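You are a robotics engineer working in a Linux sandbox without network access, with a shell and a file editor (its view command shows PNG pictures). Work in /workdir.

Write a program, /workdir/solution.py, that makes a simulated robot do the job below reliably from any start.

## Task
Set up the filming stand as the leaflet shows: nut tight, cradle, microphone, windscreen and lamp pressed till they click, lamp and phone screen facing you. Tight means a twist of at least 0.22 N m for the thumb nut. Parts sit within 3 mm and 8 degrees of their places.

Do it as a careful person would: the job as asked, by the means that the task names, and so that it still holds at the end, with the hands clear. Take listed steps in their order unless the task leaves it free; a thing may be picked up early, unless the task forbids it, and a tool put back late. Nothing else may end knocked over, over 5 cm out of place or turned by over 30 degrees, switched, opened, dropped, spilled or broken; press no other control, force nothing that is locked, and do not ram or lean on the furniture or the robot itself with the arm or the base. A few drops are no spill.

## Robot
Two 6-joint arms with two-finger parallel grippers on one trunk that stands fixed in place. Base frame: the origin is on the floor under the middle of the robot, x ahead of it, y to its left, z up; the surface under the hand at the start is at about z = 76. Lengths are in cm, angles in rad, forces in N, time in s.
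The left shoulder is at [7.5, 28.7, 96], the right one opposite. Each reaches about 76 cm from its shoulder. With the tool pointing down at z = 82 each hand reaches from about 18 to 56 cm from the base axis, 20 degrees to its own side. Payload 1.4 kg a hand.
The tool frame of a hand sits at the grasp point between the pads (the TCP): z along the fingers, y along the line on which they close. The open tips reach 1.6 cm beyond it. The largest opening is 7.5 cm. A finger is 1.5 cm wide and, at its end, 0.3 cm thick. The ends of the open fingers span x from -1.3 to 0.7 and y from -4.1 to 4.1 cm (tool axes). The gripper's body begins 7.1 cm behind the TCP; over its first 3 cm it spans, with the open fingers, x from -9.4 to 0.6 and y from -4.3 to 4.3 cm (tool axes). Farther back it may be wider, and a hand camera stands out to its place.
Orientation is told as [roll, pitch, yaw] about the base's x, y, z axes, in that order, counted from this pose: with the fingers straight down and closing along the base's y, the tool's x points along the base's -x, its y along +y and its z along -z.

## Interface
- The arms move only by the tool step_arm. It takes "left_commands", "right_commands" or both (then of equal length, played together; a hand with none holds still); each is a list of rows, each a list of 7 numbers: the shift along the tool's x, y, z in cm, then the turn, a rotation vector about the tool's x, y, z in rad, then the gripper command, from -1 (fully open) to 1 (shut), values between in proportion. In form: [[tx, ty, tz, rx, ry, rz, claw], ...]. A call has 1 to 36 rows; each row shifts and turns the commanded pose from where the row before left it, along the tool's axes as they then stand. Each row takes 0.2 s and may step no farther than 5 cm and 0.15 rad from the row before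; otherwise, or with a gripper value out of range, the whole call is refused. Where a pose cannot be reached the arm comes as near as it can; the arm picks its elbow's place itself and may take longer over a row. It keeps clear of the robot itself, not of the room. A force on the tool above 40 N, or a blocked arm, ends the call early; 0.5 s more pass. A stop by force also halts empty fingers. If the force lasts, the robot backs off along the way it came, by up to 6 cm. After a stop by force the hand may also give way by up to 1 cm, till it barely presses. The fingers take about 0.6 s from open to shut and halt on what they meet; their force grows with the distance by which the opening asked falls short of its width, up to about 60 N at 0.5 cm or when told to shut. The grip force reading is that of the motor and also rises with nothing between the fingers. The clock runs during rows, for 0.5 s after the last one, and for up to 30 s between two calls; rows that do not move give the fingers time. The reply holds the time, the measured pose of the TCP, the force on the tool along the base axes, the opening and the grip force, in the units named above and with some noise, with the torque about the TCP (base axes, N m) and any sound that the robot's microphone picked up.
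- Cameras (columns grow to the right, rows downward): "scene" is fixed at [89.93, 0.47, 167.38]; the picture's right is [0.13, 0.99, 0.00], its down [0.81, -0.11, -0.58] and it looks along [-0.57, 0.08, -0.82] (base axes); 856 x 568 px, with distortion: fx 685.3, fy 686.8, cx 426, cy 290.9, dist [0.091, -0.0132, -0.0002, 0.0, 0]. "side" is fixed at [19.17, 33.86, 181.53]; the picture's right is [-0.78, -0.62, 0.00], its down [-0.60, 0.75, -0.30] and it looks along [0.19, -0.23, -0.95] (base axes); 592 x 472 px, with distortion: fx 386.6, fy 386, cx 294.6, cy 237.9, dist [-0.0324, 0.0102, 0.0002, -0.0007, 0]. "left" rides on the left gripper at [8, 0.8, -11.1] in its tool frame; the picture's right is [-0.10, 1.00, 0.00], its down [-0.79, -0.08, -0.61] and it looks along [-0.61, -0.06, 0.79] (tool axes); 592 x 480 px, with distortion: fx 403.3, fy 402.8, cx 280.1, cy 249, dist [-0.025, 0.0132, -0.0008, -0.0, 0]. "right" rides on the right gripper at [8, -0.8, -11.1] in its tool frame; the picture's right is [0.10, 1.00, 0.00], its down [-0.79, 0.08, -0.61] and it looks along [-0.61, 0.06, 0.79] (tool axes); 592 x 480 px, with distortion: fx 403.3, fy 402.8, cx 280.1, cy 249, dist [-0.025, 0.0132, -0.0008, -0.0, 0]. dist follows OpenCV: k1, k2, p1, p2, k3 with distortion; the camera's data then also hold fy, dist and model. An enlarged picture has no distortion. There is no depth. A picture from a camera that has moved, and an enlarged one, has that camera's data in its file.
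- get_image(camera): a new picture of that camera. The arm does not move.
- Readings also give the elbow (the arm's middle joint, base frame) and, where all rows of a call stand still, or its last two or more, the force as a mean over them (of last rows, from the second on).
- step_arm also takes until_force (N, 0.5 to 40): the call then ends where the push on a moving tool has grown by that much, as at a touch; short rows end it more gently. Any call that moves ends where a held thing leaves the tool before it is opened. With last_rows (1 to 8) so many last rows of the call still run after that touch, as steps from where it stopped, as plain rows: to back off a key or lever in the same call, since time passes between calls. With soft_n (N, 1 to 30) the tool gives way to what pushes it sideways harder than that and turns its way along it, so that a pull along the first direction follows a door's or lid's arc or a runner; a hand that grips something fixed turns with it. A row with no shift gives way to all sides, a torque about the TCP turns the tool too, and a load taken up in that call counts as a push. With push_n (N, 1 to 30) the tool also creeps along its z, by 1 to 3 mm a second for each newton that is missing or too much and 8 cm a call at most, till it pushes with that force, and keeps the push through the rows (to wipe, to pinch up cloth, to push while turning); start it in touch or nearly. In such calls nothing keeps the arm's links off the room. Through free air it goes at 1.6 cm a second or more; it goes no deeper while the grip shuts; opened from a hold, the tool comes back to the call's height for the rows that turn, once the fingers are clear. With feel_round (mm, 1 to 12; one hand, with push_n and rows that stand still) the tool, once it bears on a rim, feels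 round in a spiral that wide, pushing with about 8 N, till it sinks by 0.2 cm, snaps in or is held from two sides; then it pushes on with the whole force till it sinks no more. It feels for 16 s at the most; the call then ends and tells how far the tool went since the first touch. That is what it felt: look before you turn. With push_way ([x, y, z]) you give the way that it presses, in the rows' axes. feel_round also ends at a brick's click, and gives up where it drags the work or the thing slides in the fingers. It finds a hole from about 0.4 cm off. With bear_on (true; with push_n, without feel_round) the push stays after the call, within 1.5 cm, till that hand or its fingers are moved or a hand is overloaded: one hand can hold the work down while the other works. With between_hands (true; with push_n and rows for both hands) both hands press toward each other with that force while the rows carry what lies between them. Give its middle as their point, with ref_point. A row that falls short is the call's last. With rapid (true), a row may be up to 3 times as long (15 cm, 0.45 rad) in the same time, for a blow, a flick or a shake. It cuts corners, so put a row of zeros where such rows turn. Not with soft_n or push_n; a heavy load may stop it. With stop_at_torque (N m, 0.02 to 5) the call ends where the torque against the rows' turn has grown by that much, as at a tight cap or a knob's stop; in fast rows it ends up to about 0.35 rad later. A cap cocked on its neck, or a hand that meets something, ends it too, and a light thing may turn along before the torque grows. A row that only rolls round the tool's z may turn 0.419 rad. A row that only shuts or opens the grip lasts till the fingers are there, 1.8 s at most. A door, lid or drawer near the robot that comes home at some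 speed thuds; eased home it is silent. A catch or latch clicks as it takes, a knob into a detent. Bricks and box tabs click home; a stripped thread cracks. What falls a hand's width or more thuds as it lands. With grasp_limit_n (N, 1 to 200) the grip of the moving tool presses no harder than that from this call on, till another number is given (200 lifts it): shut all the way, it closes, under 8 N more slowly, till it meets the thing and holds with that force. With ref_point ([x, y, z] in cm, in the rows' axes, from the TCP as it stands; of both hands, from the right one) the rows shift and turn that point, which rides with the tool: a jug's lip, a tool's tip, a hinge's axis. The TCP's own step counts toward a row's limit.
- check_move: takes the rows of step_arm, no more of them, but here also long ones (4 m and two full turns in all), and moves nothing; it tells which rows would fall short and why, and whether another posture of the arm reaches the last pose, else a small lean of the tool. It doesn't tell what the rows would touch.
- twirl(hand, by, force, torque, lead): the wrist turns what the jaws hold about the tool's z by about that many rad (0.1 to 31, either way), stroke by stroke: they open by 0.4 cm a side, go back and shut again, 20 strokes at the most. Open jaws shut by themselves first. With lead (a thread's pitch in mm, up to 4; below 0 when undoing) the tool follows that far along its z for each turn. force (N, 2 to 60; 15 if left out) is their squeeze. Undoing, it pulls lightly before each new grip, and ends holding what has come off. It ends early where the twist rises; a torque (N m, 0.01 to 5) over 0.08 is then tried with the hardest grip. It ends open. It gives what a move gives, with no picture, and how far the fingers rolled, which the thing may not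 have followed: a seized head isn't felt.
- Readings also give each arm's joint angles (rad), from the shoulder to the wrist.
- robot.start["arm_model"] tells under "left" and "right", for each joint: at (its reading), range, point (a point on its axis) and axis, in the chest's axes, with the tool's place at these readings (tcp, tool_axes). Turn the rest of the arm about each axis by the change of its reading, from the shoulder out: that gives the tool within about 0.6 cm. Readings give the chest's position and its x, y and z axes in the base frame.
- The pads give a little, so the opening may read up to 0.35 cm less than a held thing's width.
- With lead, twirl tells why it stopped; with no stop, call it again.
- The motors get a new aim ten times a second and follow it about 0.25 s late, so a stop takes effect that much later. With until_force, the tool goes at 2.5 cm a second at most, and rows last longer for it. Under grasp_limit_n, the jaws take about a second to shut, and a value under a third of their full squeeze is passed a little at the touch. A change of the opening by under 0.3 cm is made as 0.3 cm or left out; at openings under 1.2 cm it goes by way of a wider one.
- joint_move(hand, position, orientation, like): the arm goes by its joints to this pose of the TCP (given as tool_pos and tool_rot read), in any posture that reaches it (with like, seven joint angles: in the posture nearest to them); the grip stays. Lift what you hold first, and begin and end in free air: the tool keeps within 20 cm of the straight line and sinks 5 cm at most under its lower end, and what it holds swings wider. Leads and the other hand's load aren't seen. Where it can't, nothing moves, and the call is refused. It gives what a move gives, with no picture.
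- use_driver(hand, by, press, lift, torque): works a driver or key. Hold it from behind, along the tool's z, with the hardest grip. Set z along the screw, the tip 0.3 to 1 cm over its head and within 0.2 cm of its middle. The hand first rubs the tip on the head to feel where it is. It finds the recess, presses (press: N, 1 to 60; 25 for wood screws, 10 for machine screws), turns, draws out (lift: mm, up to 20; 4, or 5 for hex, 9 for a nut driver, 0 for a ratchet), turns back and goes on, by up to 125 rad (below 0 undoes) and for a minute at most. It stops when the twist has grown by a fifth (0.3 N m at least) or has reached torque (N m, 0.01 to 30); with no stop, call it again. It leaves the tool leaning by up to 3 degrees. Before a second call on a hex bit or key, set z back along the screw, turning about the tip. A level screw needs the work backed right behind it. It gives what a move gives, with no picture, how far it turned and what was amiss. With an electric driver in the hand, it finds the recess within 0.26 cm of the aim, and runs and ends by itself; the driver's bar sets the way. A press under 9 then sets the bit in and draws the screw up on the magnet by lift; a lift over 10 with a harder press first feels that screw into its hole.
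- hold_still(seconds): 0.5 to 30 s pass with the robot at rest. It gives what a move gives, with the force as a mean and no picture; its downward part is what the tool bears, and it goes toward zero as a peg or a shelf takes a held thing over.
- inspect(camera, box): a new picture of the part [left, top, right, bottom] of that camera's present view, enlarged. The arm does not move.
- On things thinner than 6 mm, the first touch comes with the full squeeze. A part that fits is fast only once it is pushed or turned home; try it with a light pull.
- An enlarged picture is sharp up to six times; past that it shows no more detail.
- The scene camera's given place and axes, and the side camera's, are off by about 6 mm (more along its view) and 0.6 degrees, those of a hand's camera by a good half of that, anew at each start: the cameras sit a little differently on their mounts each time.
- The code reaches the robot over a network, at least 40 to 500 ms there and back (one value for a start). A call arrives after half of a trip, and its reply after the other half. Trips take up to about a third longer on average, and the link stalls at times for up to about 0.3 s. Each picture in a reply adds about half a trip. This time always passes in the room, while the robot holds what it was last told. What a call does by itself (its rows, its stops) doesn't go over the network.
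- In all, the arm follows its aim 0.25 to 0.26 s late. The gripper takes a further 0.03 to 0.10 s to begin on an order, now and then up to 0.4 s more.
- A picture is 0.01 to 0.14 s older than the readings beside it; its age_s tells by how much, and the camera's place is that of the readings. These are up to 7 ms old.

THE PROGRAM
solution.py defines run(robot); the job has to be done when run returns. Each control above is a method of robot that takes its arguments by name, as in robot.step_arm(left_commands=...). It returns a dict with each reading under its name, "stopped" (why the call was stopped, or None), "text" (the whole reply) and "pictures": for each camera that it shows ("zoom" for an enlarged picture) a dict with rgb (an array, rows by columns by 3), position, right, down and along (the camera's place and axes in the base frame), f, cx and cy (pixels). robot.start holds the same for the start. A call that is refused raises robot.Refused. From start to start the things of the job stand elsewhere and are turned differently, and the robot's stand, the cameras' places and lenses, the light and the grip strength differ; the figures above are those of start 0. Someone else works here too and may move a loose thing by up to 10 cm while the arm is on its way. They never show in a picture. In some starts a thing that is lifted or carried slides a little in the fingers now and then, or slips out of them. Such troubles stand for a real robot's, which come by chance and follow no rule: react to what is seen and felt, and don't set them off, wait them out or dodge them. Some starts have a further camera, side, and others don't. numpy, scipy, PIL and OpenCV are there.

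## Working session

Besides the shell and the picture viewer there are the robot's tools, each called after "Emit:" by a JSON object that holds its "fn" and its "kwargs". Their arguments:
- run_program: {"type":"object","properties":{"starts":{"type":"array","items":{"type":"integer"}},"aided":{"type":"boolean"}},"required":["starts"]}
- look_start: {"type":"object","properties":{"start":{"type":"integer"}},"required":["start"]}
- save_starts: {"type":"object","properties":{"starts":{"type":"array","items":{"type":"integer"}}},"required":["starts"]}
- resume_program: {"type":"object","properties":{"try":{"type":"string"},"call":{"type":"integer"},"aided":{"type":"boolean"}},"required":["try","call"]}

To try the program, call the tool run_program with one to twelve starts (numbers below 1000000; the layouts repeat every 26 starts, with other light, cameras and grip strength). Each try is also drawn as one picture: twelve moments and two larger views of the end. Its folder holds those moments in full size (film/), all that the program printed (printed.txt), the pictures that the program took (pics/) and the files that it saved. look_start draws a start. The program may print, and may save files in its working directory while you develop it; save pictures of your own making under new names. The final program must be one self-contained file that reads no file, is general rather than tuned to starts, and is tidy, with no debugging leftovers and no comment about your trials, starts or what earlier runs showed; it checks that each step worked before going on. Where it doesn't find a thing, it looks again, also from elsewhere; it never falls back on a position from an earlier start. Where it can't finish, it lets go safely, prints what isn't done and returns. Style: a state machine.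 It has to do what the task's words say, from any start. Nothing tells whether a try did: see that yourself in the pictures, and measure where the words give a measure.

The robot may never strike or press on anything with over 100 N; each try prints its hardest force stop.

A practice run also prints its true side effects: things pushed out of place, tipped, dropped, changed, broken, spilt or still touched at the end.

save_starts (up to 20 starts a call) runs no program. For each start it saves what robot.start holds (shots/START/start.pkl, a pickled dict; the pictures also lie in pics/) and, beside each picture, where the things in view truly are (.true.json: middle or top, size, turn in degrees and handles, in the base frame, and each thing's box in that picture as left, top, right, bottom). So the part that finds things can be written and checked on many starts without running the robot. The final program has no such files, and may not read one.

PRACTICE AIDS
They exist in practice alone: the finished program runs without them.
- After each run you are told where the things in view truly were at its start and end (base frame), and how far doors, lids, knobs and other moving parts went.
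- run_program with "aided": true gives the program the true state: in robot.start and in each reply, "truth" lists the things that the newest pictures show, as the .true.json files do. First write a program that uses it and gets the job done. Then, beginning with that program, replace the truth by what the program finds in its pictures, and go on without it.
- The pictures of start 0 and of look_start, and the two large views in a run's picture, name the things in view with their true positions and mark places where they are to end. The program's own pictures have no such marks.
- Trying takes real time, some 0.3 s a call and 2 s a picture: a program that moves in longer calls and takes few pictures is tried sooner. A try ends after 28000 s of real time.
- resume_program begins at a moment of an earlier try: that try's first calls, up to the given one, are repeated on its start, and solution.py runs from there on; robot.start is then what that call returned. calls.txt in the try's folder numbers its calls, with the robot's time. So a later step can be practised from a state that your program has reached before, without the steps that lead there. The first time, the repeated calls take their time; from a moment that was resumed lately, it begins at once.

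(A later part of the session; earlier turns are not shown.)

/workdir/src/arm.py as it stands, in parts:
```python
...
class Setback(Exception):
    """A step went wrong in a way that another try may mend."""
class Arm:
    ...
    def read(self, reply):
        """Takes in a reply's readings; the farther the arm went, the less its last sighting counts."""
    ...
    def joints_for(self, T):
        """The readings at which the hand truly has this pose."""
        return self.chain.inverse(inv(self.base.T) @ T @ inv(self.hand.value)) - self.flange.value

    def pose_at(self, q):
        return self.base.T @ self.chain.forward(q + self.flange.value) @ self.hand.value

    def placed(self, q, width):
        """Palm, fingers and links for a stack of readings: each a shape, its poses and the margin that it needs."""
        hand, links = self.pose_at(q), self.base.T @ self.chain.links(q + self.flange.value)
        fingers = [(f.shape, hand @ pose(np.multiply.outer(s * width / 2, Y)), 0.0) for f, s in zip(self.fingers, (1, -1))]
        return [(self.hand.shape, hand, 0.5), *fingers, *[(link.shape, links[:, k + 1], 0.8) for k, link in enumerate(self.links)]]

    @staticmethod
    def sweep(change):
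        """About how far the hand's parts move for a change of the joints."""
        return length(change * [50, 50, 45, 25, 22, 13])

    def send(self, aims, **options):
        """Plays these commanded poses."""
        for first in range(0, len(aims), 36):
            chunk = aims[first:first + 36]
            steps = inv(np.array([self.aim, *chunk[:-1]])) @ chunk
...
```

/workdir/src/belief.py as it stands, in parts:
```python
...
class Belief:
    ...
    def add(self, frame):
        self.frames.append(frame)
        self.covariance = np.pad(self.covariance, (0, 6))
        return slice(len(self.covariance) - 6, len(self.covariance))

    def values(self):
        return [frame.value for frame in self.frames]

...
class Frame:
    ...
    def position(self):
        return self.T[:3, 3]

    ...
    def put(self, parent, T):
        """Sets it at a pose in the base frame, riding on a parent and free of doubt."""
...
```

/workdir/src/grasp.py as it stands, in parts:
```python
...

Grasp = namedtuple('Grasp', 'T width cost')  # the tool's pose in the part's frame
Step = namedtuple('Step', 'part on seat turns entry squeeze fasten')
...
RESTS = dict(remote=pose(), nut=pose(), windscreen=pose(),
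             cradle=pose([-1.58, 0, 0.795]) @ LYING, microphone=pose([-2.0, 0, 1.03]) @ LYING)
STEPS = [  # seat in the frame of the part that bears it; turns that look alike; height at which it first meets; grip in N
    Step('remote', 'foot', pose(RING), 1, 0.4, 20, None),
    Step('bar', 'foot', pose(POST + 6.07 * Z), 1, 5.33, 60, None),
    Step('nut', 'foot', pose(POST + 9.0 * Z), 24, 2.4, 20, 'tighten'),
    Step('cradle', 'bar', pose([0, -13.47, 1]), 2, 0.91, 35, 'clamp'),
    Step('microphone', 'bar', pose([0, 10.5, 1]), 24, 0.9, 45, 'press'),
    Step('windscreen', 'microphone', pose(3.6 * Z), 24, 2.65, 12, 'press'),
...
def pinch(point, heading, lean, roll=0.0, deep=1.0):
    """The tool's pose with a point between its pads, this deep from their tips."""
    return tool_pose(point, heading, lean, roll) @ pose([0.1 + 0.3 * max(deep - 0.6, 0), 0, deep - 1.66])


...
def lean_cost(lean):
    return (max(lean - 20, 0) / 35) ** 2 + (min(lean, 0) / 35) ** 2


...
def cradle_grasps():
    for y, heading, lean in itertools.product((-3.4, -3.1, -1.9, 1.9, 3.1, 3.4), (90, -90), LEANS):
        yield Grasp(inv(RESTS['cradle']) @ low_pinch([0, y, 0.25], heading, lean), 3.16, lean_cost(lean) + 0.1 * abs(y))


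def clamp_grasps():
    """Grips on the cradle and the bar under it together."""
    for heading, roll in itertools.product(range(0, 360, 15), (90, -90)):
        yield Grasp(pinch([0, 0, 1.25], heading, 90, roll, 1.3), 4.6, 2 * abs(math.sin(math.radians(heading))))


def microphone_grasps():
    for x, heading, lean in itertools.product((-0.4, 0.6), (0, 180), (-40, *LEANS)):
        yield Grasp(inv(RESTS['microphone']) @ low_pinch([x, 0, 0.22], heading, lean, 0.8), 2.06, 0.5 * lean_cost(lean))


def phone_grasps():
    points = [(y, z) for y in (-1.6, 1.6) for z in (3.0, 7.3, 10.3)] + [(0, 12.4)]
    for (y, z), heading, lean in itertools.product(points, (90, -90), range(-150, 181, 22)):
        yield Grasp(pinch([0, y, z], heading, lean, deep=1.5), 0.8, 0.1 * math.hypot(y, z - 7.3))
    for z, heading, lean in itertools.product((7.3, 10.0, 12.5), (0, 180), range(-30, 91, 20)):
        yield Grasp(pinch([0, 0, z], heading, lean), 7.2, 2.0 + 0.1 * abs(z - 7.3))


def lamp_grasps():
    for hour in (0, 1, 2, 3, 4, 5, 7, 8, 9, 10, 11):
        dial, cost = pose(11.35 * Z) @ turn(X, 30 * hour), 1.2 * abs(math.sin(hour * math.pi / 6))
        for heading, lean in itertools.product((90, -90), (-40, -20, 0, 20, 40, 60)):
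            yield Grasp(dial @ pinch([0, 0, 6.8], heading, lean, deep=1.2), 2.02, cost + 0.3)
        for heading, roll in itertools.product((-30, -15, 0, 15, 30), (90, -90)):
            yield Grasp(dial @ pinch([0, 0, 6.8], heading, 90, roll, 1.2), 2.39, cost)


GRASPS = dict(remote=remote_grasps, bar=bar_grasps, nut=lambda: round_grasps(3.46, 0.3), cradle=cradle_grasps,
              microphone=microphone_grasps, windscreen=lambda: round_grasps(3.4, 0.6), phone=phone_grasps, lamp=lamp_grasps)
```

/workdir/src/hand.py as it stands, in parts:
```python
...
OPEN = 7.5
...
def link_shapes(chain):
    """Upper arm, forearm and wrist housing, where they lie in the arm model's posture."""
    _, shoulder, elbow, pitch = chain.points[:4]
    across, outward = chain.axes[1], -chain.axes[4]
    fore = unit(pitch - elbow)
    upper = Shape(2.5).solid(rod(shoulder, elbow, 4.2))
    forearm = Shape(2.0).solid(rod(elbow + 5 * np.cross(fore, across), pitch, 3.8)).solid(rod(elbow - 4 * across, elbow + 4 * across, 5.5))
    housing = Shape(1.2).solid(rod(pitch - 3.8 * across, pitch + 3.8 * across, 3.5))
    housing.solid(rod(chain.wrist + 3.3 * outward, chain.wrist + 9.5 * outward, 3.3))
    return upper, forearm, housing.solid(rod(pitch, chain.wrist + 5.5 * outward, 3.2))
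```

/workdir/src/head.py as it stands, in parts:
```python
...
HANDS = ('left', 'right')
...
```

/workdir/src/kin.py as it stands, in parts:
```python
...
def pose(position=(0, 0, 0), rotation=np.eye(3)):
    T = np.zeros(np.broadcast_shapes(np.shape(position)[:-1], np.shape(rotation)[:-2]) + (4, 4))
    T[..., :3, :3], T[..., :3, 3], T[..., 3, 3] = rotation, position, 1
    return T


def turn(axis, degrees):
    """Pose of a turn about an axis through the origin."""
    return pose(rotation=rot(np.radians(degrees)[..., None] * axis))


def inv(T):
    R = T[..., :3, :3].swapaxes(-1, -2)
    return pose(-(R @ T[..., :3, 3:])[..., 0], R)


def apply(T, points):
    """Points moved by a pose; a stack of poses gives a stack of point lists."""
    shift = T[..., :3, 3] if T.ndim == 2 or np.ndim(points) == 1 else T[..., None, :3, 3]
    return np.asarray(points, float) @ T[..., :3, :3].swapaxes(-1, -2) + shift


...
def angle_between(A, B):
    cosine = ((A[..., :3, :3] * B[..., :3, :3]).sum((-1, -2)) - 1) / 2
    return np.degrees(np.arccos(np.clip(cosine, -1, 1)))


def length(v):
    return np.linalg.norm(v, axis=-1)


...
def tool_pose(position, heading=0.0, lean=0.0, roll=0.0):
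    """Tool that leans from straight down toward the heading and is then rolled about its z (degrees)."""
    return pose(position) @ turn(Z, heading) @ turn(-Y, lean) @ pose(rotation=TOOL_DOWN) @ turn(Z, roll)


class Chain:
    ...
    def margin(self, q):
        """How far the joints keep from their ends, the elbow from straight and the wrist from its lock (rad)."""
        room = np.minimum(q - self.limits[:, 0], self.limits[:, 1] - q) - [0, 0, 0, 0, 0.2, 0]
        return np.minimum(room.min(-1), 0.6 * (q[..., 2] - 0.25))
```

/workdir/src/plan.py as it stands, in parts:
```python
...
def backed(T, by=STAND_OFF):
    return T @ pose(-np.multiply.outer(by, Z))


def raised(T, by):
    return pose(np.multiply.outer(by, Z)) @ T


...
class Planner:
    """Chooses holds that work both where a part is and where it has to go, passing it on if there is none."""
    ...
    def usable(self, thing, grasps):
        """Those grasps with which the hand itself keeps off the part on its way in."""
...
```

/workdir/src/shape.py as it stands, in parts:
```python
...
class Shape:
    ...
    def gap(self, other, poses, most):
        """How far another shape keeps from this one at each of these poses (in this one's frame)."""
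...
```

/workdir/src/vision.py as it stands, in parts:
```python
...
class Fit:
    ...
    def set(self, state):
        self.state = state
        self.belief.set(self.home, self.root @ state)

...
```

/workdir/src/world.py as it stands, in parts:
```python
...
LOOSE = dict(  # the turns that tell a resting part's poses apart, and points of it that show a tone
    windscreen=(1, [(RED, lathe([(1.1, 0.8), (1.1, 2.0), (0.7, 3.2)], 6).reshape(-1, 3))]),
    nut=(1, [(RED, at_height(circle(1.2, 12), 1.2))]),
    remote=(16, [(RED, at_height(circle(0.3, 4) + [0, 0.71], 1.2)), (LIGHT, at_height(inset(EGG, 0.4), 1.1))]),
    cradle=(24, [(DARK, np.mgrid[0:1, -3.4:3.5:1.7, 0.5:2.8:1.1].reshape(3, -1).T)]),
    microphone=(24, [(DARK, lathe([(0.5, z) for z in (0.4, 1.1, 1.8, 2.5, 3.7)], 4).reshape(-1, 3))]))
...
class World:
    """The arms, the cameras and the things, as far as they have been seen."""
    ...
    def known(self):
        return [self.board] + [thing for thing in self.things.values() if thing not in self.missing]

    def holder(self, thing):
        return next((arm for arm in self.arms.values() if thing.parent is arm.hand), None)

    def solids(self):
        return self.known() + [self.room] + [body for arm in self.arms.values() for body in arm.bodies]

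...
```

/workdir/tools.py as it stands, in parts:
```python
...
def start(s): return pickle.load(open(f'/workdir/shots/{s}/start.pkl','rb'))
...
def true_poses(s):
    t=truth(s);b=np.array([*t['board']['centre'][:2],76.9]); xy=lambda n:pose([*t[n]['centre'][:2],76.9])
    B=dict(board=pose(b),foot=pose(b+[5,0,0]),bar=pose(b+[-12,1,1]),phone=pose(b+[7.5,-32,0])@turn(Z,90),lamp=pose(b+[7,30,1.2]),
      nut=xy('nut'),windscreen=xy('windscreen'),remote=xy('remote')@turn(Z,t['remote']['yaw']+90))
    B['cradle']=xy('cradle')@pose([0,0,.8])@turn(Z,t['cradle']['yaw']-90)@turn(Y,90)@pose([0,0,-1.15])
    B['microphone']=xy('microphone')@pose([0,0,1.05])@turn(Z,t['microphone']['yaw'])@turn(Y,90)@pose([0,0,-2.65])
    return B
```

```bash
cd /workdir; cat > t8.py <<'E'
exec(open('tools.py').read())
class Fake: pass
r=Fake(); r.start=start(0); W=World(r); a=W.arms['right']; c=a.chain
print(np.degrees(c.limits).T); print(np.degrees(c.zero)); print(c.points); print(c.axes); print(c.wrist,c.tool[:3,3])
for z in (85.5,89.5):
  for x in (44.8,49.8,54.8,59.8):
    for y in (-21,-11,-1):
        o=[]
        for h in (0,20,40,60,80):
            T=tool_pose([x,y,z],h,90,90); T=T if T[1,0]>0 or h>70 and T[0,0]<0 else tool_pose([x,y,z],h,90,-90)
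            q=a.joints_for(T); o.append(f"{c.margin(q):5.2f}({np.degrees(q[3]):.0f},{np.degrees(q[4]):.0f},{np.degrees(q[5]):.0f})")
        print(z,x,y,*o)
E
python3 t8.py
```

```text
[[-148.  -88.    2.  -88.    2. -118.]
 [ 173.  118.  175.   88.  178.  118.]]
[26.79  7.96 93.58 78.37 89.56 26.59]
[[  6.01 -30.    91.88]
 [  7.79 -29.1   95.97]
 [ 11.06 -27.45 122.12]
 [ 33.56 -16.09 123.09]
 [ 37.09 -14.3  115.7 ]
 [ 33.56 -16.06 112.16]]
[[ 0.    0.    1.  ]
 [-0.45  0.89  0.  ]
 [-0.45  0.89  0.  ]
 [-0.45  0.89  0.  ]
 [-0.89 -0.45 -0.  ]
 [-0.    0.01 -1.  ]]
[ 33.56 -16.08 115.69] [ 29.13 -15.97  99.07]
85.5 44.8 -21 -0.68(-127,102,90) -0.57(-121,68,90) -0.36(-108,40,90) -0.13(-95,17,90) -0.74(130,1,-90)
85.5 44.8 -11 -0.48(-115,123,90) -0.49(-116,90,90) -0.36(-108,60,90) -0.16(-97,34,90) -0.01(-85,13,90)
85.5 44.8 -1 -0.20(-100,138,90) -0.28(-104,108,90) -0.23(-101,77,90) -0.08(-93,50,90)  0.11(-82,26,90)
85.5 49.8 -21 -0.43(-113,100,90) -0.34(-107,68,90) -0.16(-97,41,90)  0.04(-85,19,90) -1.15(154,0,-89)
85.5 49.8 -11 -0.29(-105,118,90) -0.28(-104,87,90) -0.16(-97,58,90)  0.02(-87,33,90) -0.02(-75,12,90)
85.5 49.8 -1 -0.07(-92,132,90) -0.12(-95,103,90) -0.06(-91,74,90)  0.09(-83,48,90)  0.20(-72,25,90)
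85.5 54.8 -21 -0.23(-101,98,90) -0.15(-96,69,90)  0.02(-87,43,90)  0.12(-76,20,90) -0.22(-63,1,90)
85.5 54.8 -11 -0.12(-95,114,90) -0.10(-94,85,90)  0.02(-87,57,90)  0.20(-77,33,90) -0.02(-64,12,90)
85.5 54.8 -1  0.06(-85,127,90)  0.03(-86,99,90)  0.10(-82,71,90)  0.25(-73,46,90)  0.17(-61,23,90)
85.5 59.8 -21 -0.05(-91,97,90)  0.03(-86,69,90)  0.19(-77,43,90)  0.14(-65,21,90) -0.21(-50,2,90)
85.5 59.8 -11  0.04(-86,111,90)  0.07(-84,83,90)  0.19(-77,56,90)  0.34(-66,33,90) -0.03(-51,12,90)
85.5 59.8 -1  0.20(-76,124,90)  0.19(-77,96,90)  0.27(-73,69,90)  0.44(-63,44,90)  0.15(-48,22,90)
89.5 44.8 -21 -0.52(-118,102,90) -0.42(-112,68,90) -0.22(-101,40,90) -0.02(-89,17,90) -0.78(133,1,-90)
89.5 44.8 -11 -0.33(-107,123,90) -0.34(-108,90,90) -0.22(-101,60,90) -0.04(-91,34,90) -0.01(-80,13,90)
89.5 44.8 -1 -0.09(-93,138,90) -0.15(-97,108,90) -0.11(-94,77,90)  0.02(-87,50,90)  0.20(-77,26,90)
89.5 49.8 -21 -0.29(-105,100,90) -0.21(-100,68,90) -0.05(-91,41,90)  0.10(-80,19,90) -1.23(158,0,-89)
89.5 49.8 -11 -0.17(-98,118,90) -0.16(-97,87,90) -0.05(-91,58,90)  0.12(-81,33,90) -0.02(-70,12,90)
89.5 49.8 -1  0.03(-86,132,90) -0.01(-89,103,90)  0.04(-86,74,90)  0.18(-78,48,90)  0.20(-68,25,90)
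89.5 54.8 -21 -0.11(-94,98,90) -0.03(-90,69,90)  0.11(-82,43,90)  0.12(-71,20,90) -0.22(-59,1,90)
89.5 54.8 -11 -0.01(-89,114,90)  0.00(-88,85,90)  0.11(-82,57,90)  0.28(-72,33,90) -0.02(-60,12,90)
89.5 54.8 -1  0.15(-79,127,90)  0.13(-81,99,90)  0.19(-77,71,90)  0.33(-69,46,90)  0.17(-58,23,90)
89.5 59.8 -21  0.06(-85,97,90)  0.13(-81,69,90)  0.27(-72,43,90)  0.14(-61,21,90) -0.21(-47,2,90)
89.5 59.8 -11  0.14(-80,111,90)  0.16(-79,83,90)  0.27(-72,56,90)  0.34(-62,33,90) -0.03(-49,12,90)
89.5 59.8 -1  0.28(-72,124,90)  0.27(-73,96,90)  0.34(-68,69,90)  0.49(-59,44,90)  0.15(-45,22,90)
```

```bash
cd /workdir; cat > t8.py <<'E'
exec(open('tools.py').read())
class Fake: pass
r=Fake(); r.start=start(0); W=World(r); a=W.arms['left']; c=a.chain
print(np.degrees(c.limits).T); print(c.points); print(c.axes); print(c.wrist,c.tool[:3,3])
T=tool_pose([49.8,-6.5,85.5],0,90,90); q=a.joints_for(T); print(np.degrees(q))
for sh,P,m in a.placed(q[None],3.0): p=apply(P[0],sh.cloud); print(p.min(0),p.max(0))
for y,z in ((46.8,89.5),(33.2,89.5),(40,96)):
  for h in (90,-90):
    print(y,z,h,[ (l,np.degrees(a.joints_for(tool_pose([49,y,z],h,l)))[2:].round().tolist()) for l in (-60,-30,0,30,60)])
E
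python3 t8.py
```

```text
[[-148.  -88.    2.  -88.    2. -118.]
 [ 173.  118.  175.   88.  178.  118.]]
[[  6.01  30.    91.88]
 [  7.52  28.69  95.97]
 [ 11.18  25.5  121.92]
 [ 30.2    8.97 123.05]
 [ 33.16   6.4  115.64]
 [ 30.19   9.02 112.12]]
[[ 0.    0.   -1.  ]
 [ 0.66  0.75  0.  ]
 [ 0.66  0.75  0.  ]
 [ 0.66  0.75  0.  ]
 [ 0.75 -0.66 -0.  ]
 [-0.   -0.01  1.  ]]
[ 30.18   8.99 115.65] [25.84  9.16 99.01]
[ 56.41  68.43  88.42 -66.86 146.42 -89.99]
[ 28.8  -16.51  80.8 ] [42.9   3.91 90.2 ]
[ 42.8  -15.91  87.  ] [51.49 -5.71 90.  ]
[ 42.8  -15.91  81.  ] [51.49 -5.71 84.  ]
[ 3.52  5.24 92.13] [ 24.29  30.98 109.51]
[14.37 -8.27 83.86] [ 32.7   14.59 111.08]
[ 23.97 -14.13  76.  ] [36.4   0.28 89.  ]
46.8 89.5 90 [(-60, [14.0, 126.0, 47.0, 33.0]), (-30, [14.0, 108.0, 65.0, 52.0]), (0, [49.0, 79.0, 90.0, 64.0]), (30, [72.0, 60.0, 119.0, 72.0]), (60, [85.0, 47.0, 149.0, 78.0])]
46.8 89.5 -90 [(-60, [88.0, 45.0, 150.0, -91.0]), (-30, [82.0, 56.0, 120.0, -97.0]), (0, [67.0, 71.0, 90.0, -106.0]), (30, [34.0, 100.0, 63.0, -120.0]), (60, [14.0, 132.0, 44.0, -143.0])]
33.2 89.5 90 [(-60, [44.0, 101.0, 38.0, 47.0]), (-30, [63.0, 78.0, 62.0, 68.0]), (0, [72.0, 69.0, 90.0, 80.0]), (30, [74.0, 70.0, 120.0, 92.0]), (60, [67.0, 84.0, 148.0, 113.0])]
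33.2 89.5 -90 [(-60, [65.0, 83.0, 146.0, -58.0]), (-30, [74.0, 69.0, 119.0, -77.0]), (0, [74.0, 68.0, 90.0, -88.0]), (30, [68.0, 77.0, 61.0, -102.0]), (60, [51.0, 102.0, 35.0, -126.0])]
40 96 90 [(-60, [14.0, 129.0, 43.0, 39.0]), (-30, [14.0, 113.0, 64.0, 59.0]), (0, [46.0, 89.0, 90.0, 71.0]), (30, [61.0, 78.0, 120.0, 82.0]), (60, [68.0, 79.0, 150.0, 96.0])]
40 96 -90 [(-60, [73.0, 76.0, 149.0, -73.0]), (-30, [69.0, 75.0, 120.0, -87.0]), (0, [58.0, 84.0, 90.0, -97.0]), (30, [35.0, 104.0, 62.0, -111.0]), (60, [14.0, 134.0, 40.0, -136.0])]
```

```bash
cd /workdir; sed -i 's/across, outward = chain.axes\[1\], -chain.axes\[4\]/across, outward = chain.axes[1], unit(chain.points[4] - chain.wrist)/' src/hand.py; cat > t8.py <<'E'
exec(open('tools.py').read())
class Fake: pass
def hl(T):
    z=T[:3,2]; return f"h{np.degrees(np.arctan2(z[1],z[0])):.0f} l{np.degrees(np.arccos(-z[2])):.0f}"
r=Fake(); r.start=start(0); W=World(r); a=W.arms['left']; c=a.chain; PL=Planner(W)
L=pose([49,40,78.1]); al=list(lamp_grasps()); us=PL.usable(W.things['lamp'],al)
for g in al:
    T=L@g.T; q=a.joints_for(np.array([T,backed(T),raised(T,3.5)]))
    if c.margin(q).min()>0.0: print(T[:3,3],hl(T),c.margin(q),any(g is u for u in us))
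E
python3 t8.py
```

```text
[49.   39.92 96.78] h90 l40 [0.22 0.01 0.08] True
[48.74 40.47 96.25] h-30 l90 [0.1  0.05 0.27] True
[48.46 39.99 96.25] h-30 l90 [0.18 0.07 0.18] False
[48.48 39.85 96.25] h-15 l90 [0.17 0.1  0.32] False
[48.46 40.01 96.25] h30 l90 [0.1  0.02 0.28] False
[48.46 36.59 95.33] h-27 l76 [0.4 0.3 0.4] False
[48.48 36.47 95.26] h-13 l83 [0.51 0.43 0.6 ] False
[48.54 36.36 95.2 ] h0 l90 [0.11 0.03 0.31] False
[49.   33.69 93.19] h90 l20 [0.2  0.   0.05] True
[49.   34.22 93.38] h90 l20 [0.22 0.03 0.08] True
[49.   34.39 93.31] h-9 l0 [0.2  0.   0.05] True
[48.46 34.1  92.84] h-16 l64 [0.73 0.65 0.8 ] False
[48.48 34.04 92.72] h-8 l77 [0.49 0.35 0.54] False
[49.   33.21 89.99] h90 l30 [0.31 0.12 0.19] True
[48.46 33.2  89.44] h0 l60 [0.63 0.53 0.7 ] False
[48.48 33.2  89.3 ] h0 l75 [0.42 0.27 0.47] False
[48.46 34.12 86.04] h16 l64 [0.56 0.42 0.59] False
[48.48 34.19 85.92] h8 l77 [0.2  0.15 0.4 ] False
[48.46 36.61 83.55] h27 l76 [0.22 0.19 0.37] False
[48.48 43.27 83.49] h-13 l83 [0.15 0.12 0.27] False
[48.46 43.39 83.55] h-27 l76 [0.27 0.18 0.27] False
[48.48 45.81 85.92] h-8 l77 [0.48 0.5  0.6 ] False
[48.46 45.88 86.04] h-16 l64 [0.55 0.47 0.55] False
[48.48 46.8  89.3 ] h-0 l75 [0.62 0.48 0.66] False
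[48.46 46.8  89.44] h-0 l60 [0.82 0.73 0.89] False
[48.48 45.96 92.72] h8 l77 [0.53 0.38 0.58] False
[48.46 45.9  92.84] h16 l64 [0.7  0.59 0.78] False
[49.   42.93 95.6 ] h90 l30 [0.22 0.01 0.05] True
[48.54 43.64 95.2 ] h-0 l90 [0.11 0.02 0.31] False
[48.48 43.53 95.26] h13 l83 [0.42 0.27 0.49] False
[48.63 43.06 95.53] h13 l83 [0.01 0.02 0.01] True
[48.46 43.41 95.33] h27 l76 [0.57 0.44 0.63] False
```

```bash
cd /workdir; python3 - <<'E'
s=open('src/grasp.py').read()
s=s.replace("""Grasp = namedtuple('Grasp', 'T width cost')  # the tool's pose in the part's frame""",
"""Grasp = namedtuple('Grasp', 'T width cost depth', defaults=[3.5])  # the tool's pose in the part's frame, and its way in""")
s=s.replace("""lean_cost(lean) + 0.1 * abs(y))

""","""lean_cost(lean) + 0.1 * abs(y))
    for y, heading, lean in itertools.product((-2.6, 0, 2.6), (90, -90), range(-90, 91, 15)):
        yield Grasp(pinch([0, y, 1.9], heading, lean), 1.59, 0.4 * abs(y))

""",1)
a=s.index("def clamp_grasps"); b=s.index("def microphone_grasps")
s=s[:a]+s[b:]
s=s.replace("35, 'clamp')","45, 'press')")
s=s.replace("""(-40, -20, 0, 20, 40, 60)):""","""range(-60, 61, 15)):""")
s=s.replace("""        for heading, roll in itertools.product((-30, -15, 0, 15, 30), (90, -90)):
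            yield Grasp(dial @ pinch([0, 0, 6.8], heading, 90, roll, 1.2), 2.39, cost)""",
"""        for heading, roll in itertools.product((-30, -20, -10, 0, 10, 20, 30), (90, -90)):
            yield Grasp(dial @ pinch([0, 0, 6.75], heading, 90, roll, 0.6) @ pose(0.5 * X), 2.5, cost + 0.5)""")
s=s.replace("range(-150, 181, 22)","range(-150, 181, 20)")
open('src/grasp.py','w').write(s)
E
cat > src/plan.py <<'E'


# ---------------------------------------------------------------- planning

Hold = namedtuple('Hold', 'arm grasp')
Move = namedtuple('Move', 'hold goal aloft onward')  # who holds the part, where it is to go, and the move after that
LIFT, PLAY = 3.0, 1.4  # how high a part is raised from its place; how much wider than the part the fingers open
NEVER = 1000.0


def backed(T, by):
    return T @ pose(-np.multiply.outer(by, Z))


def raised(T, by):
    return pose(np.multiply.outer(by, Z)) @ T


def clearance(bodies, obstacles, most):
    """The least gap, beyond their margins, between moving bodies and obstacles (each a shape, poses and a margin)."""
    gaps = np.full(len(bodies[0][1]), float(most))
    for other, place, spare in obstacles:
        back = inv(place)
        for shape, poses, margin in bodies:
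            gaps = np.minimum(gaps, other.gap(shape, back @ poses, most + margin + spare) - margin - spare)
    return gaps


def tight_cost(gap, least, ample):
    return NEVER if gap < least else 2 * max(1 - gap / ample, 0) ** 2


def reach_costs(holds, poses, rise):
    """How near its limits the arm comes with each hold (rows) at each pose of the part (columns)."""
    costs = np.zeros((len(holds), len(poses)), np.float32)
    for k, (arm, grasp) in enumerate(holds):
        tool = poses @ grasp.T
        q = arm.joints_for(np.array([tool, backed(tool, grasp.depth), raised(tool, rise)]))
        margin = (arm.chain.margin(q) + [[0], [0.04], [0.02]]).min(0)
        costs[k] = np.where((margin > 0.07) & (np.ptp(q, axis=0).max(-1) < 0.9), 0.25 / np.maximum(margin, 0.07), NEVER)
    return costs


def contact_cost(world, hold, thing, T, rise, play=PLAY):
    """How tight it is to hold a part at a pose, to raise it from there, and to come and go with open fingers."""
    (arm, grasp), obstacles = hold, world.obstacles([thing])
    poses = np.concatenate([backed(T @ grasp.T, grasp.depth * np.array([0, 0.5, 1])), raised(T @ grasp.T, rise * np.array([0.5, 1]))])
    palm, *bodies = arm.placed(arm.joints_for(poses), np.minimum(grasp.width + play * np.array([1, 1, 1, 0, 0]), OPEN))
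    return (tight_cost(clearance(bodies[:2], obstacles, 0.4).min(), 0.1, 0.4)
            + tight_cost(clearance([palm] + bodies[2:], obstacles, 1.2).min(), 0.05, 1.2))


def handover_cost(world, thing, giver, taker, T):
    """How tight it is for one hand to take a part from the other at a pose."""
    gaps = []
    for (arm, grasp), (other, grip) in ((giver, taker), (taker, giver)):
        poses = backed(T @ grasp.T, grasp.depth * np.array([0, 0.5, 1]))
        bodies = arm.placed(arm.joints_for(poses), min(grasp.width + PLAY, OPEN))
        gaps.append(clearance(bodies, other.obstacles(other.joints_for(T @ grip.T), grip.width), 2.0).min())
        if gaps[-1] < 0.3:
            return NEVER
        gaps.append(clearance(bodies + [(thing.shape, np.array([T] * 3), 0.0)], world.obstacles([thing]), 4.0).min() - 2)
        gaps.append(clearance(bodies[3:], [(thing.shape, T, 0.0)], 2.0).min())
    return tight_cost(min(gaps), 0.3, 2.0)


def crowding(holds):
    """For each pair of holds on a part in the air, how much the hands are in each other's way."""
    balls = np.array([[0, 0, 0.8, 1.0], [-1.5, 0, -2.5, 2.4], [-4, 0, -8, 6.0], [8, 0, -12, 2.2], [-4.4, 0, -17, 5]])
    middles = apply(np.array([hold.grasp.T for hold in holds]), balls[:, :3])
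    gaps = np.min([length(middles[:, None, a] - middles[None, :, b]) - balls[a, 3] - balls[b, 3]
                   for a, b in itertools.product(range(len(balls)), repeat=2)], 0)
    sides = np.array([hold.arm.sign for hold in holds])
    return np.where((gaps > 0.8) & (sides[:, None] != sides), 2 + 2 / np.maximum(gaps, 0.8), NEVER)


def usable_grasps(thing, arm):
    """The grasps of a part with which the hand itself keeps off it, each with the way that the fingers go in."""
    usable, part, depths = [], [(thing.shape, np.eye(4), 0.0)], np.arange(2.5, 8.1, 0.5)
    for grasp in GRASPS[thing.name]():
        poses = backed(grasp.T, np.array([0, 2.0]))
        fingers = [(f.shape, poses @ pose(Y * s * (grasp.width / 2 + 0.6)), 0.0) for f, s in zip(arm.fingers, (1, -1))]
        if clearance(fingers + [(arm.hand.shape, poses, 0.5)], part, 0.5).min() > 0.15:
            poses = backed(grasp.T, depths)
            gaps = clearance([(arm.fingers[0].shape, poses @ pose(Y * y), 0.0) for y in (0, -0.3)], part, 1.5)
            usable.append(grasp._replace(depth=depths[np.argmax((gaps > 1.2) | (depths > 7.9))]))
    return usable


def resting_places(world, thing):
    """Free places on the board at which a part can be set down."""
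    if thing.name not in RESTS:
        return np.zeros((0, 4, 4))
    spots = world.board.T @ pose(np.mgrid[-11:9.1:4, -34:34.1:4, 0:1].reshape(3, -1).T)
    taken = np.vstack([apply(other.T, other.shape.cloud) for other in world.known() if other is not thing])
    free = cKDTree(taken[taken[:, 2] > world.board.position[2] + 0.5, :2]).query(spots[:, :2, 3])[0]
    on_foot = (np.abs(apply(inv(world.things['foot'].T), spots[:, :3, 3])[:, :2]) < [6, 10]).all(1)
    spots = spots[(free > thing.shape.half.max() + 2) & ~on_foot]
    spots = spots[np.argsort(np.abs(spots[:, 1, 3]))[:20]]
    return (spots[:, None] @ turn(Z, np.arange(0, 360, 30 if LOOSE[thing.name][0] > 1 else 360)) @ RESTS[thing.name]).reshape(-1, 4, 4)


def meeting_places(thing):
    """Poses in the air before the robot at which a part can change hands."""
    middles = np.random.default_rng(0).uniform([30, -10, 92], [46, 10, 108], (600, 3))
    return pose(middles, Rotation.random(600, random_state=0).as_matrix()) @ pose(-thing.shape.middle)


class Route:
    """The cheapest chain of holds from where a part is to one of its seats.

    Reach is tabled for all holds at once; clearance is costly, so it is added only along the chain that is ahead."""

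    def __init__(self, world, step, grasps, seats, shunned):
        self.world, self.thing, self.seats, self.rise = world, world.things[step.part], seats, step.entry + 1.5
        self.holds = [Hold(arm, grasp) for arm in world.arms.values() for grasp in grasps]
        self.holder = world.holder(self.thing)
        if self.holder:
            held = inv(self.thing.value)
            like = min(grasps, key=lambda g: length(g.T[:3, 3] - held[:3, 3]) + angle_between(g.T, held) / 20)
            self.holds.append(Hold(self.holder, like._replace(T=held)))
            self.first = np.r_[np.full(len(self.holds) - 1, NEVER), 0]
        else:
            self.first = reach_costs(self.holds, self.thing.T[None], LIFT)[:, 0]
        self.own = np.array([grasp.cost + 1.5 * sum(arm is other and angle_between(grasp.T, T) < 20 for other, T in shunned)
                             for arm, grasp in self.holds])
        self.last = reach_costs(self.holds, seats, self.rise)
        for k, (arm, grasp) in enumerate(self.holds):
            if step.fasten == 'press':
                self.last[k] += 0.1 * length((seats @ grasp.T @ [-4.4, 0, -24, 1] - seats[:, :, 3])[:, :2])
        self.passing, self.checked, self.chosen = None, set(), {}

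    def table_passages(self):
        rests, meetings = resting_places(self.world, self.thing), meeting_places(self.thing)
        self.stations, self.crowding = np.concatenate([rests, meetings]), crowding(self.holds)
        self.aloft = np.arange(len(self.stations)) >= len(rests)
        self.through = np.c_[reach_costs(self.holds, rests, LIFT), reach_costs(self.holds, meetings, 0.0)]
        on_board, in_air = ([(part + row).min(1, initial=NEVER) for row in part] for part in np.hsplit(self.through, [len(rests)]))
        self.passing = 4 + np.minimum(on_board, in_air + self.crowding)

    def check(self, table, index, cost):
        """Adds a test's result to a table's entry, once; tells whether it was there already."""
        if (id(table), index) in self.checked:
            return True
        self.checked.add((id(table), index))
        table[index] += cost()
        return False

    def passage(self, i, j):
        """Chooses where the part passes from one hold to the next; gives what that costs beyond the table's figure."""
        costs = lambda: self.through[i] + self.through[j] + self.aloft * self.crowding[i, j]
        best = NEVER
        for m in np.argsort(costs())[:8]:
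            if costs()[m] < best - 0.5:
                extra = handover_cost(self.world, self.thing, self.holds[i], self.holds[j], self.stations[m]) if self.aloft[m] else 0
                for k in () if self.aloft[m] else (i, j):
                    self.check(self.through, (k, m), lambda: contact_cost(self.world, self.holds[k], self.thing, self.stations[m], LIFT))
                if costs()[m] + extra < best:
                    best, self.chosen[i, j] = costs()[m] + extra, m
        return max(4 + best - self.passing[i, j], 0)

    def cheapest(self):
        """The cheapest chain by the tables as they stand, and its cost."""
        value = end = self.own + self.last.min(1)
        choices = []
        for _ in range(0 if self.passing is None else 2):
            onward = self.own[:, None] + self.passing + value
            choices.insert(0, np.where(end <= onward.min(1), -1, onward.argmin(1)))
            value = np.minimum(end, onward.min(1))
        chain = [int(np.argmin(self.first + value))]
        for choice in choices:
            if choice[chain[-1]] < 0:
                break
            chain.append(int(choice[chain[-1]]))
        return chain, (self.first + value).min()

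    def solve(self):
        world, thing, holds = self.world, self.thing, self.holds
        while True:
            chain, cost = self.cheapest()
            a, z, pairs = chain[0], chain[-1], list(zip(chain, chain[1:]))
            seat = int(self.last[z].argmin())
            if self.passing is None and cost > 11:
                self.table_passages()
            elif cost >= NEVER:
                raise Setback(f'no hold takes the {thing.name} to its place')
            elif (self.check(self.first, a, lambda: 0 if self.holder else contact_cost(world, holds[a], thing, thing.T, LIFT))
                  and self.check(self.last, (z, seat), lambda: contact_cost(world, holds[z], thing, self.seats[seat], self.rise, 0.8))
                  and all(self.check(self.passing, pair, lambda: self.passage(*pair)) for pair in pairs)):
                move = Move(holds[z], self.seats[seat], False, None)
                for i, j in pairs[::-1]:
                    move = Move(holds[i], self.stations[self.chosen[i, j]], self.aloft[self.chosen[i, j]], move)
                return move


def free_way(world, arm, goal):
    """Joint angles to pass through on a free way to a goal, with what the hand holds."""
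    held = [thing for thing in world.known() if thing.parent is arm.hand]
    other = world.other(arm)
    obstacles = world.obstacles(held) + other.obstacles(other.q, other.width)

    def gaps(q):
        bodies = arm.placed(q, arm.width)
        load = [(thing.shape, bodies[0][1] @ thing.value, 0.0) for thing in held]
        return np.minimum(clearance(bodies + load, obstacles, 2.3), clearance(load, bodies[3:5], 2.3) if load else 2.3)

    def free(a, b):
        q = np.linspace(a, b, 3 + int(arm.sweep(b - a) / 2.5))
        needed = np.minimum((allowed + 0.15 * arm.sweep(q[:, None] - ends)).min(1), 2.0)
        return all((gaps(q[k::3]) >= needed[k::3]).all() for k in (1, 0, 2))

    ends = np.array([arm.q, goal])
    allowed = gaps(ends) - 0.25
    if free(*ends):
        return [goal]
    rng, trees = np.random.default_rng(0), ([[ends[0]]], [[ends[1]]])
    for k in range(500):
        grown, opposite = trees[k % 2], trees[1 - k % 2]
        branch = grown[rng.integers(len(grown))]
        toward = branch[-1] + rng.uniform(0, 0.4) * rng.integers(2) * (opposite[0][0] - branch[-1])
        via = arm.joints_for(pose(rng.normal([-4, 0, 6], [6, 6, 5]) * rng.uniform(0.3, 1.3)) @ arm.pose_at(toward))
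        via = np.clip(via + rng.normal(0, 0.002 * min(k, 150), 6), *(arm.chain.limits + [0.12, -0.12]).T)
        if arm.chain.margin(via) < 0.05 or not free(branch[-1], via):
            continue
        grown.append(branch + [via])
        for rest in sorted(opposite, key=lambda b: arm.sweep(b[-1] - via))[:2]:
            if free(via, rest[-1]):
                path = (grown[-1] + rest[::-1])[::1 if k % 2 == 0 else -1]
                for i in range(len(path) - 2, 0, -1):
                    if free(path[i - 1], path[i + 1]):
                        del path[i]
                return path[1:]
    raise Setback(f'the {arm.side} arm has no free way')
E
python3 - <<'E'
s=open('/workdir/src/arm.py').read()
s=s.replace('''    @staticmethod
    def sweep''','''    def obstacles(self, q, width):
        return [(shape, poses[0], margin + 0.5) for shape, poses, margin in self.placed(q[None], width)]

    @staticmethod
    def sweep''')
open('/workdir/src/arm.py','w').write(s)
s=open('/workdir/src/world.py').read()
s=s.replace('''    def solids(self):''','''    def other(self, arm):
        return self.arms[HANDS[arm.sign > 0]]

    def obstacles(self, without=()):
        return [(thing.shape, thing.T, 0.0) for thing in self.known() + [self.room] if thing not in without]

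    def solids(self):''')
open('/workdir/src/world.py','w').write(s)
E
cat > t6.py <<'E'
exec(open('tools.py').read())
class Fake: pass
def hl(T):
    z=T[:3,2]; return f"h{np.degrees(np.arctan2(z[1],z[0])):.0f} l{np.degrees(np.arccos(-z[2])):.0f}"
parts=sys.argv[1].split(','); G={}
for s in map(int,sys.argv[2:]):
    r=Fake(); r.start=start(s); W=World(r); P=true_poses(s); W.missing=set()
    W.board.put(None,P['board'])
    for n,t in W.things.items(): t.put(W.board,P[n])
    line=f"{s} {P['board'][:2,3].round()}"
    for st in STEPS:
        th=W.things[st.part]; seats=W.things[st.on].T@st.seat@turn(Z,np.arange(st.turns)*360/st.turns)
        if st.part=='phone': seats=seats[:1]
        if st.part in parts or parts==['all']:
            if st.part not in G: G[st.part]=usable_grasps(th,W.arms['left'])
            t0=time.time()
            try:
                R=Route(W,st,G[st.part],seats,[]); m=R.solve(); line+=f" |{st.part[:3]} {R.cheapest()[1]:.0f} "; T=th.T
                while m:
                    line+=f"{m.hold.arm.side[0].upper()}{m.hold.grasp.width:.1f}{m.hold.grasp.T[:3,3].round().astype(int).tolist()}({hl(T@m.hold.grasp.T)}>{hl(m.goal@m.hold.grasp.T)})" if parts!=['all'] else m.hold.arm.side[0].upper()
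                    line+='^' if m.aloft else '_' if m.onward else ''; T=m.goal; m=m.onward
            except Setback as e: line+=f" |{st.part[:3]} FAIL"
            if time.time()-t0>3: line+=f" {time.time()-t0:.0f}s"
        th.put(W.things[st.on],seats[0] if st.part!='nut' else raised(seats[0],-1.93))
    print(line,flush=True)
E
cat > par.sh <<'E'
#!/bin/bash
export OMP_NUM_THREADS=1 OPENBLAS_NUM_THREADS=1
(timeout 560 python3 "$@" $(seq 0 12) > v/o1.txt 2>&1 &  timeout 560 python3 "$@" $(seq 13 25) > v/o2.txt 2>&1; wait); cat v/o1.txt v/o2.txt
E
chmod +x par.sh; ./par.sh t6.py all
```

```text
0 [42. 10.] |rem 2 R |bar 1 L |nut 1 R |cra 10 R_L |mic 7 L |win 1 L |pho 3 R |lam 4 L
1 [42.  5.] |rem 2 R |bar 1 L |nut 1 R |cra 10 R_L 7s |mic 9 L_R |win 1 L |pho 3 R |lam 4 L
2 [42. 10.] |rem 2 R |bar 1 L |nut 2 R |cra 10 R_L 4s |mic 3 L |win 1 L |pho 3 R |lam 4 L
3 [42.  0.] |rem 3 R |bar 1 R |nut 1 R |cra 10 R_L |mic FAIL |win 1 L |pho 4 R |lam 4 R
4 [47. 10.] |rem 2 R |bar 2 L |nut 1 L |cra FAIL |mic 9 L_L |win 1 L |pho 4 R |lam 4 L
5 [37. 15.] |rem 3 R |bar 1 L |nut 1 L |cra 11 R^L |mic 9 L_R |win 1 L |pho 1 L |lam 5 L
6 [42. -5.] |rem 2 R |bar 1 R |nut 1 R |cra 16 R_L^R 24s |mic 10 L_L |win 2 L |pho 14 R^L |lam 4 R
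7 [47.  5.] |rem 2 R |bar 2 L |nut 1 L |cra 11 R_L |mic 4 L |win 1 L |pho 15 R^L |lam 4 L
8 [42. 15.] |rem 2 L |bar 1 L |nut 2 R |cra 11 R_L 5s |mic 4 L |win 1 L |pho 3 L |lam 5 L
9 [47.  5.] |rem 12 R_R |bar 2 L |nut 1 L |cra 10 R_L |mic 4 L |win 1 L |pho 15 R^L |lam 4 L
10 [52.  0.] |rem 2 R |bar FAIL |nut 1 R |cra FAIL |mic 4 L |win 2 L |pho 18 R^L^R |lam 4 L
11 [52.  5.] |rem 2 R |bar 13 R^L |nut 1 L |cra 10 L_L |mic 4 L |win 2 L |pho 18 R^L^R |lam 4 L
12 [42.  5.] |rem 2 R |bar 1 L |nut 1 R |cra 10 R_L 4s |mic 4 L |win 1 L |pho 3 R |lam 4 L
13 [42. 10.] |rem 2 R |bar 1 L |nut 1 L |cra 11 R_L |mic 4 L |win 1 L |pho 3 R |lam 4 L
14 [52.  0.] |rem 2 R |bar FAIL |nut 1 R |cra FAIL |mic 9 L_L |win 2 L |pho 18 R^L^R |lam 4 L
15 [47.  0.] |rem 2 R |bar 2 R |nut 1 R |cra 17 R_L^R 12s |mic 9 L_R |win 2 L |pho 15 R^L |lam 4 L
16 [47. 10.] |rem 2 R |bar 2 L |nut FAIL |cra 5 L |mic 9 L_L |win 1 L |pho 4 R |lam 4 L
17 [47. 10.] |rem 3 R |bar 2 L |nut FAIL |cra 10 R_L |mic 9 L_L |win 2 L |pho 4 R |lam 4 L
18 [37.  0.] |rem 4 R |bar 1 R |nut 1 R |cra 11 R_L 5s |mic FAIL |win 1 L |pho 3 R |lam 4 R
19 [47. -5.] |rem 2 R |bar 2 R |nut 1 R |cra 13 L^R 3s |mic 9 L_R |win 2 L |pho 18 R^L^R |lam 4 R
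20 [42.  0.] |rem 2 L |bar 1 R |nut 1 R |cra 10 R_L |mic 9 L_R |win 1 L |pho 4 R |lam 4 R
21 [52.  5.] |rem 2 R |bar 13 R^L |nut 2 R |cra 10 R_L |mic 5 L |win 2 L |pho 18 R^L^R |lam 4 L
22 [42. -5.] |rem 2 R |bar 1 R |nut 1 R |cra 11 L^R 4s |mic FAIL |win 1 L |pho 14 R^L |lam 4 R
23 [42. -5.] |rem 3 R |bar 1 R |nut 1 R |cra 16 R_L^R 22s |mic 4 L |win 1 L |pho 14 R^L |lam 4 R
24 [37.  0.] |rem 2 R |bar 1 R |nut 1 R |cra 11 R_L 4s |mic FAIL |win 1 L |pho 3 R |lam 4 R
25 [37. 15.] |rem 2 L |bar 1 L |nut 1 L |cra 10 R^L 5s |mic 5 L |win 1 L |pho 1 L |lam 5 L
```

```bash
cd /workdir; cat > t7.py <<'E'
exec(open('tools.py').read())
class Fake: pass
def hl(T):
    z=T[:3,2]; return f"h{np.degrees(np.arctan2(z[1],z[0])):.0f} l{np.degrees(np.arccos(-z[2])):.0f}"
def why(W,h,th,T,rise,play):
    tool=T@h.grasp.T; poses=np.concatenate([backed(tool,h.grasp.depth*np.array([0,.5,1])),raised(tool,np.array([rise/2,rise]))])
    bs=h.arm.placed(h.arm.joints_for(poses),np.minimum(h.grasp.width+play*np.array([1,1,1,0,0]),OPEN))
    o=[(clearance([b],[(t.shape,t.T,0)],1).min().round(2),n,t.name) for b,n in zip(bs,'palm f f upper fore wrist'.split()) for t in W.known()+[W.room] if t is not th]
    g=min(o); return f"{g[0]} {g[1]}-{g[2]}"
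part=sys.argv[1]; mode=sys.argv[2]
for s in map(int,sys.argv[3:]):
    r=Fake(); r.start=start(s); W=World(r); P=true_poses(s); W.missing=set()
    W.board.put(None,P['board'])
    for n,t in W.things.items(): t.put(W.board,P[n])
    for st in STEPS:
        th=W.things[st.part]; seats=W.things[st.on].T@st.seat@turn(Z,np.arange(st.turns)*360/st.turns)
        if st.part==part:
            gs=usable_grasps(th,W.arms['left']); holds=[Hold(a,g) for a in W.arms.values() for g in gs]
            f=reach_costs(holds,th.T[None],LIFT)[:,0]; l=reach_costs(holds,seats,st.entry+1.5)
            print(s,th.position,'rel',th.position-W.board.position,hl(th.T),len(gs),'first',(f<NEVER).sum(),'last',(l.min(1)<NEVER).sum(),'both',((f<NEVER)&(l.min(1)<NEVER)).sum())
            ks=[k for k in range(len(holds)) if (f[k] if mode=='p' else l[k].min())<NEVER]
            rows=[]
            for k in ks:
                h=holds[k]; S=th.T if mode=='p' else seats[l[k].argmin()]; w=why(W,h,th,S,LIFT if mode=='p' else st.entry+1.5,PLAY if mode=='p' else .8)
                rows.append((-float(w.split()[0]),f"  {h.arm.side} {h.grasp.width:.1f} {h.grasp.T[:3,3]} {hl(S@h.grasp.T)} {f[k]:.1f} {l[k].min():.1f} {w}"))
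            for _,x in sorted(rows)[:4]: print(x)
        th.put(W.things[st.on],seats[0] if st.part!='nut' else raised(seats[0],-1.93))
E
export OMP_NUM_THREADS=1 OPENBLAS_NUM_THREADS=1; python3 t7.py nut p 16 17;  python3 t7.py microphone p 3 18 22 24;  python3 t7.py microphone s 3; python3 t7.py cradle p 4 10 14; python3 t7.py cradle s 10
```

```text
16 [61.8 -7.4 76.9] rel [ 14.8 -17.4   0. ] h0 l180 168 first 16 last 144 both 10
  right 3.5 [-0.62  0.17  1.98] h-15 l34 1.0 1000.0 0.01 palm-bar
  right 3.5 [-0.54 -0.54  1.86] h45 l44 0.4 0.7 -0.12 palm-phone
  right 3.5 [-0.46 -0.46  1.98] h45 l34 0.7 1000.0 -0.14 palm-phone
  right 3.5 [-0.64  0.    1.98] h0 l34 0.7 1000.0 -0.17 palm-bar
17 [55.4 -3.6 76.9] rel [  8.4 -13.6   0. ] h0 l180 168 first 42 last 144 both 23
  right 3.5 [ 0.   -0.12  2.06] h90 l15 1.9 1000.0 -0.32 f-bar
  right 3.5 [ 0.   -0.37  2.04] h90 l30 1.4 1000.0 -0.32 f-bar
  right 3.5 [-0.17 -0.62  1.98] h75 l34 0.5 1000.0 -0.41 f-bar
  right 3.5 [-0.13 -0.49  2.05] h75 l24 1.1 1000.0 -0.44 f-bar
3 [45.94 16.83 77.95] rel [ 3.94 16.83  1.05] h104 l90 32 first 19 last 24 both 12
  left 2.1 [-0.88 -0.    1.76] h0 l0 0.4 1000.0 0.1 f-bar
  left 2.1 [-0.88 -0.    2.76] h0 l0 0.4 1000.0 -0.02 palm-lamp
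  left 2.1 [-0.95  0.    1.53] h104 l15 0.7 1000.0 -1.05 palm-bar
  left 2.1 [-0.95  0.    2.53] h104 l15 0.7 1000.0 -1.06 palm-bar
18 [38.63 25.63 77.95] rel [ 1.63 25.63  1.05] h-73 l90 32 first 24 last 24 both 6
  left 2.1 [-0.95  0.    2.67] h107 l15 0.4 0.5 -1.46 palm-lamp
  left 2.1 [-0.88  0.    1.44] h0 l0 0.3 1000.0 -1.49 palm-lamp
  left 2.1 [-0.88  0.    2.44] h0 l0 0.3 1000.0 -1.49 palm-lamp
  left 2.1 [-0.95  0.    2.26] h-73 l12 0.3 1000.0 -1.49 palm-lamp
22 [47.89 10.28 77.95] rel [ 5.89 15.28  1.05] h127 l90 32 first 10 last 28 both 6
  left 2.1 [-0.88 -0.    2.76] h0 l0 0.5 1000.0 -0.18 f-bar
  left 2.1 [-0.88 -0.    1.76] h0 l0 0.6 1000.0 -0.36 f-bar
  left 2.1 [-0.95 -0.    1.94] h-53 l12 0.4 1000.0 -0.59 palm-lamp
  left 2.1 [-0.95 -0.    2.94] h-53 l12 0.3 1000.0 -0.82 palm-lamp
24 [39.63 24.52 77.95] rel [ 2.63 24.52  1.05] h-82 l90 32 first 28 last 24 both 8
  left 2.1 [-0.95  0.    2.67] h98 l15 0.4 0.5 -0.73 palm-bar
  left 2.1 [-0.95  0.    1.67] h98 l15 0.4 0.5 -0.79 palm-lamp
  right 2.1 [-0.75 -0.    3.31] h98 l44 0.8 1.5 -1.46 palm-bar
  left 2.1 [-0.88  0.    1.44] h0 l0 0.3 1000.0 -1.49 palm-lamp
3 [45.94 16.83 77.95] rel [ 3.94 16.83  1.05] h104 l90 32 first 19 last 24 both 12
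  left 2.1 [-0.75 -0.    3.31] h45 l46 0.4 0.6 1.0 f-bar
  left 2.1 [-0.85  0.    3.03] h-45 l50 0.8 0.3 1.0 f-bar
  left 2.1 [-0.93  0.    2.89] h0 l60 1.0 0.3 1.0 f-bar
  left 2.1 [-0.95  0.    2.67] h0 l75 1.4 0.4 1.0 f-bar
4 [ 52.88 -14.86  77.7 ] rel [  5.88 -24.86   0.8 ] h-28 l90 150 first 25 last 102 both 2
  right 3.2 [-1.14 -3.5   1.58] h0 l0 0.9 1000.0 -0.81 palm-phone
  right 3.2 [-1.14 -3.2   1.58] h0 l0 0.9 1000.0 -0.88 palm-phone
  right 3.2 [-1.14  1.22  1.58] h62 l34 0.4 1000.0 -0.9 palm-phone
  right 3.2 [-1.2   2.88  1.58] h62 l24 0.5 1000.0 -0.92 palm-phone
10 [ 52.58 -25.16  77.7 ] rel [  0.58 -25.16   0.8 ] h13 l90 150 first 64 last 70 both 20
  right 3.2 [-1.02  2.71  1.58] h-77 l44 0.9 1000.0 0.25 f-board
  right 3.2 [-1.02  3.91  1.58] h-77 l44 1.0 1000.0 0.25 f-board
  right 3.2 [-1.02  4.21  1.58] h-77 l44 0.9 1000.0 0.25 f-board
  right 3.2 [-1.02 -2.29  1.58] h-77 l44 0.6 1000.0 0.25 f-board
14 [ 39.73 -21.65  77.7 ] rel [-12.27 -21.65   0.8 ] h-66 l90 150 first 33 last 70 both 8
  right 3.2 [-1.02  2.29  1.58] h24 l44 0.5 1000.0 0.26 f-board
  right 3.2 [-1.02  2.59  1.58] h24 l44 0.5 1000.0 0.26 f-board
  right 3.2 [-1.02 -2.71  1.58] h24 l44 0.7 1000.0 0.26 f-board
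  right 3.2 [-1.02 -3.91  1.58] h24 l44 0.8 1000.0 0.26 f-board
10 [ 52.58 -25.16  77.7 ] rel [  0.58 -25.16   0.8 ] h13 l90 150 first 64 last 70 both 20
  left 3.2 [-1.21 -3.08  1.58] h-12 l90 1000.0 1.2 -0.04 f-bar
  left 3.2 [-1.2  -2.88  1.58] h-24 l90 1000.0 0.6 -0.24 f-bar
  left 3.2 [-1.21 -2.78  1.58] h-12 l90 1000.0 1.1 -0.25 f-bar
  left 3.2 [-1.14 -2.72  1.58] h-34 l90 1000.0 0.5 -0.39 f-bar
```

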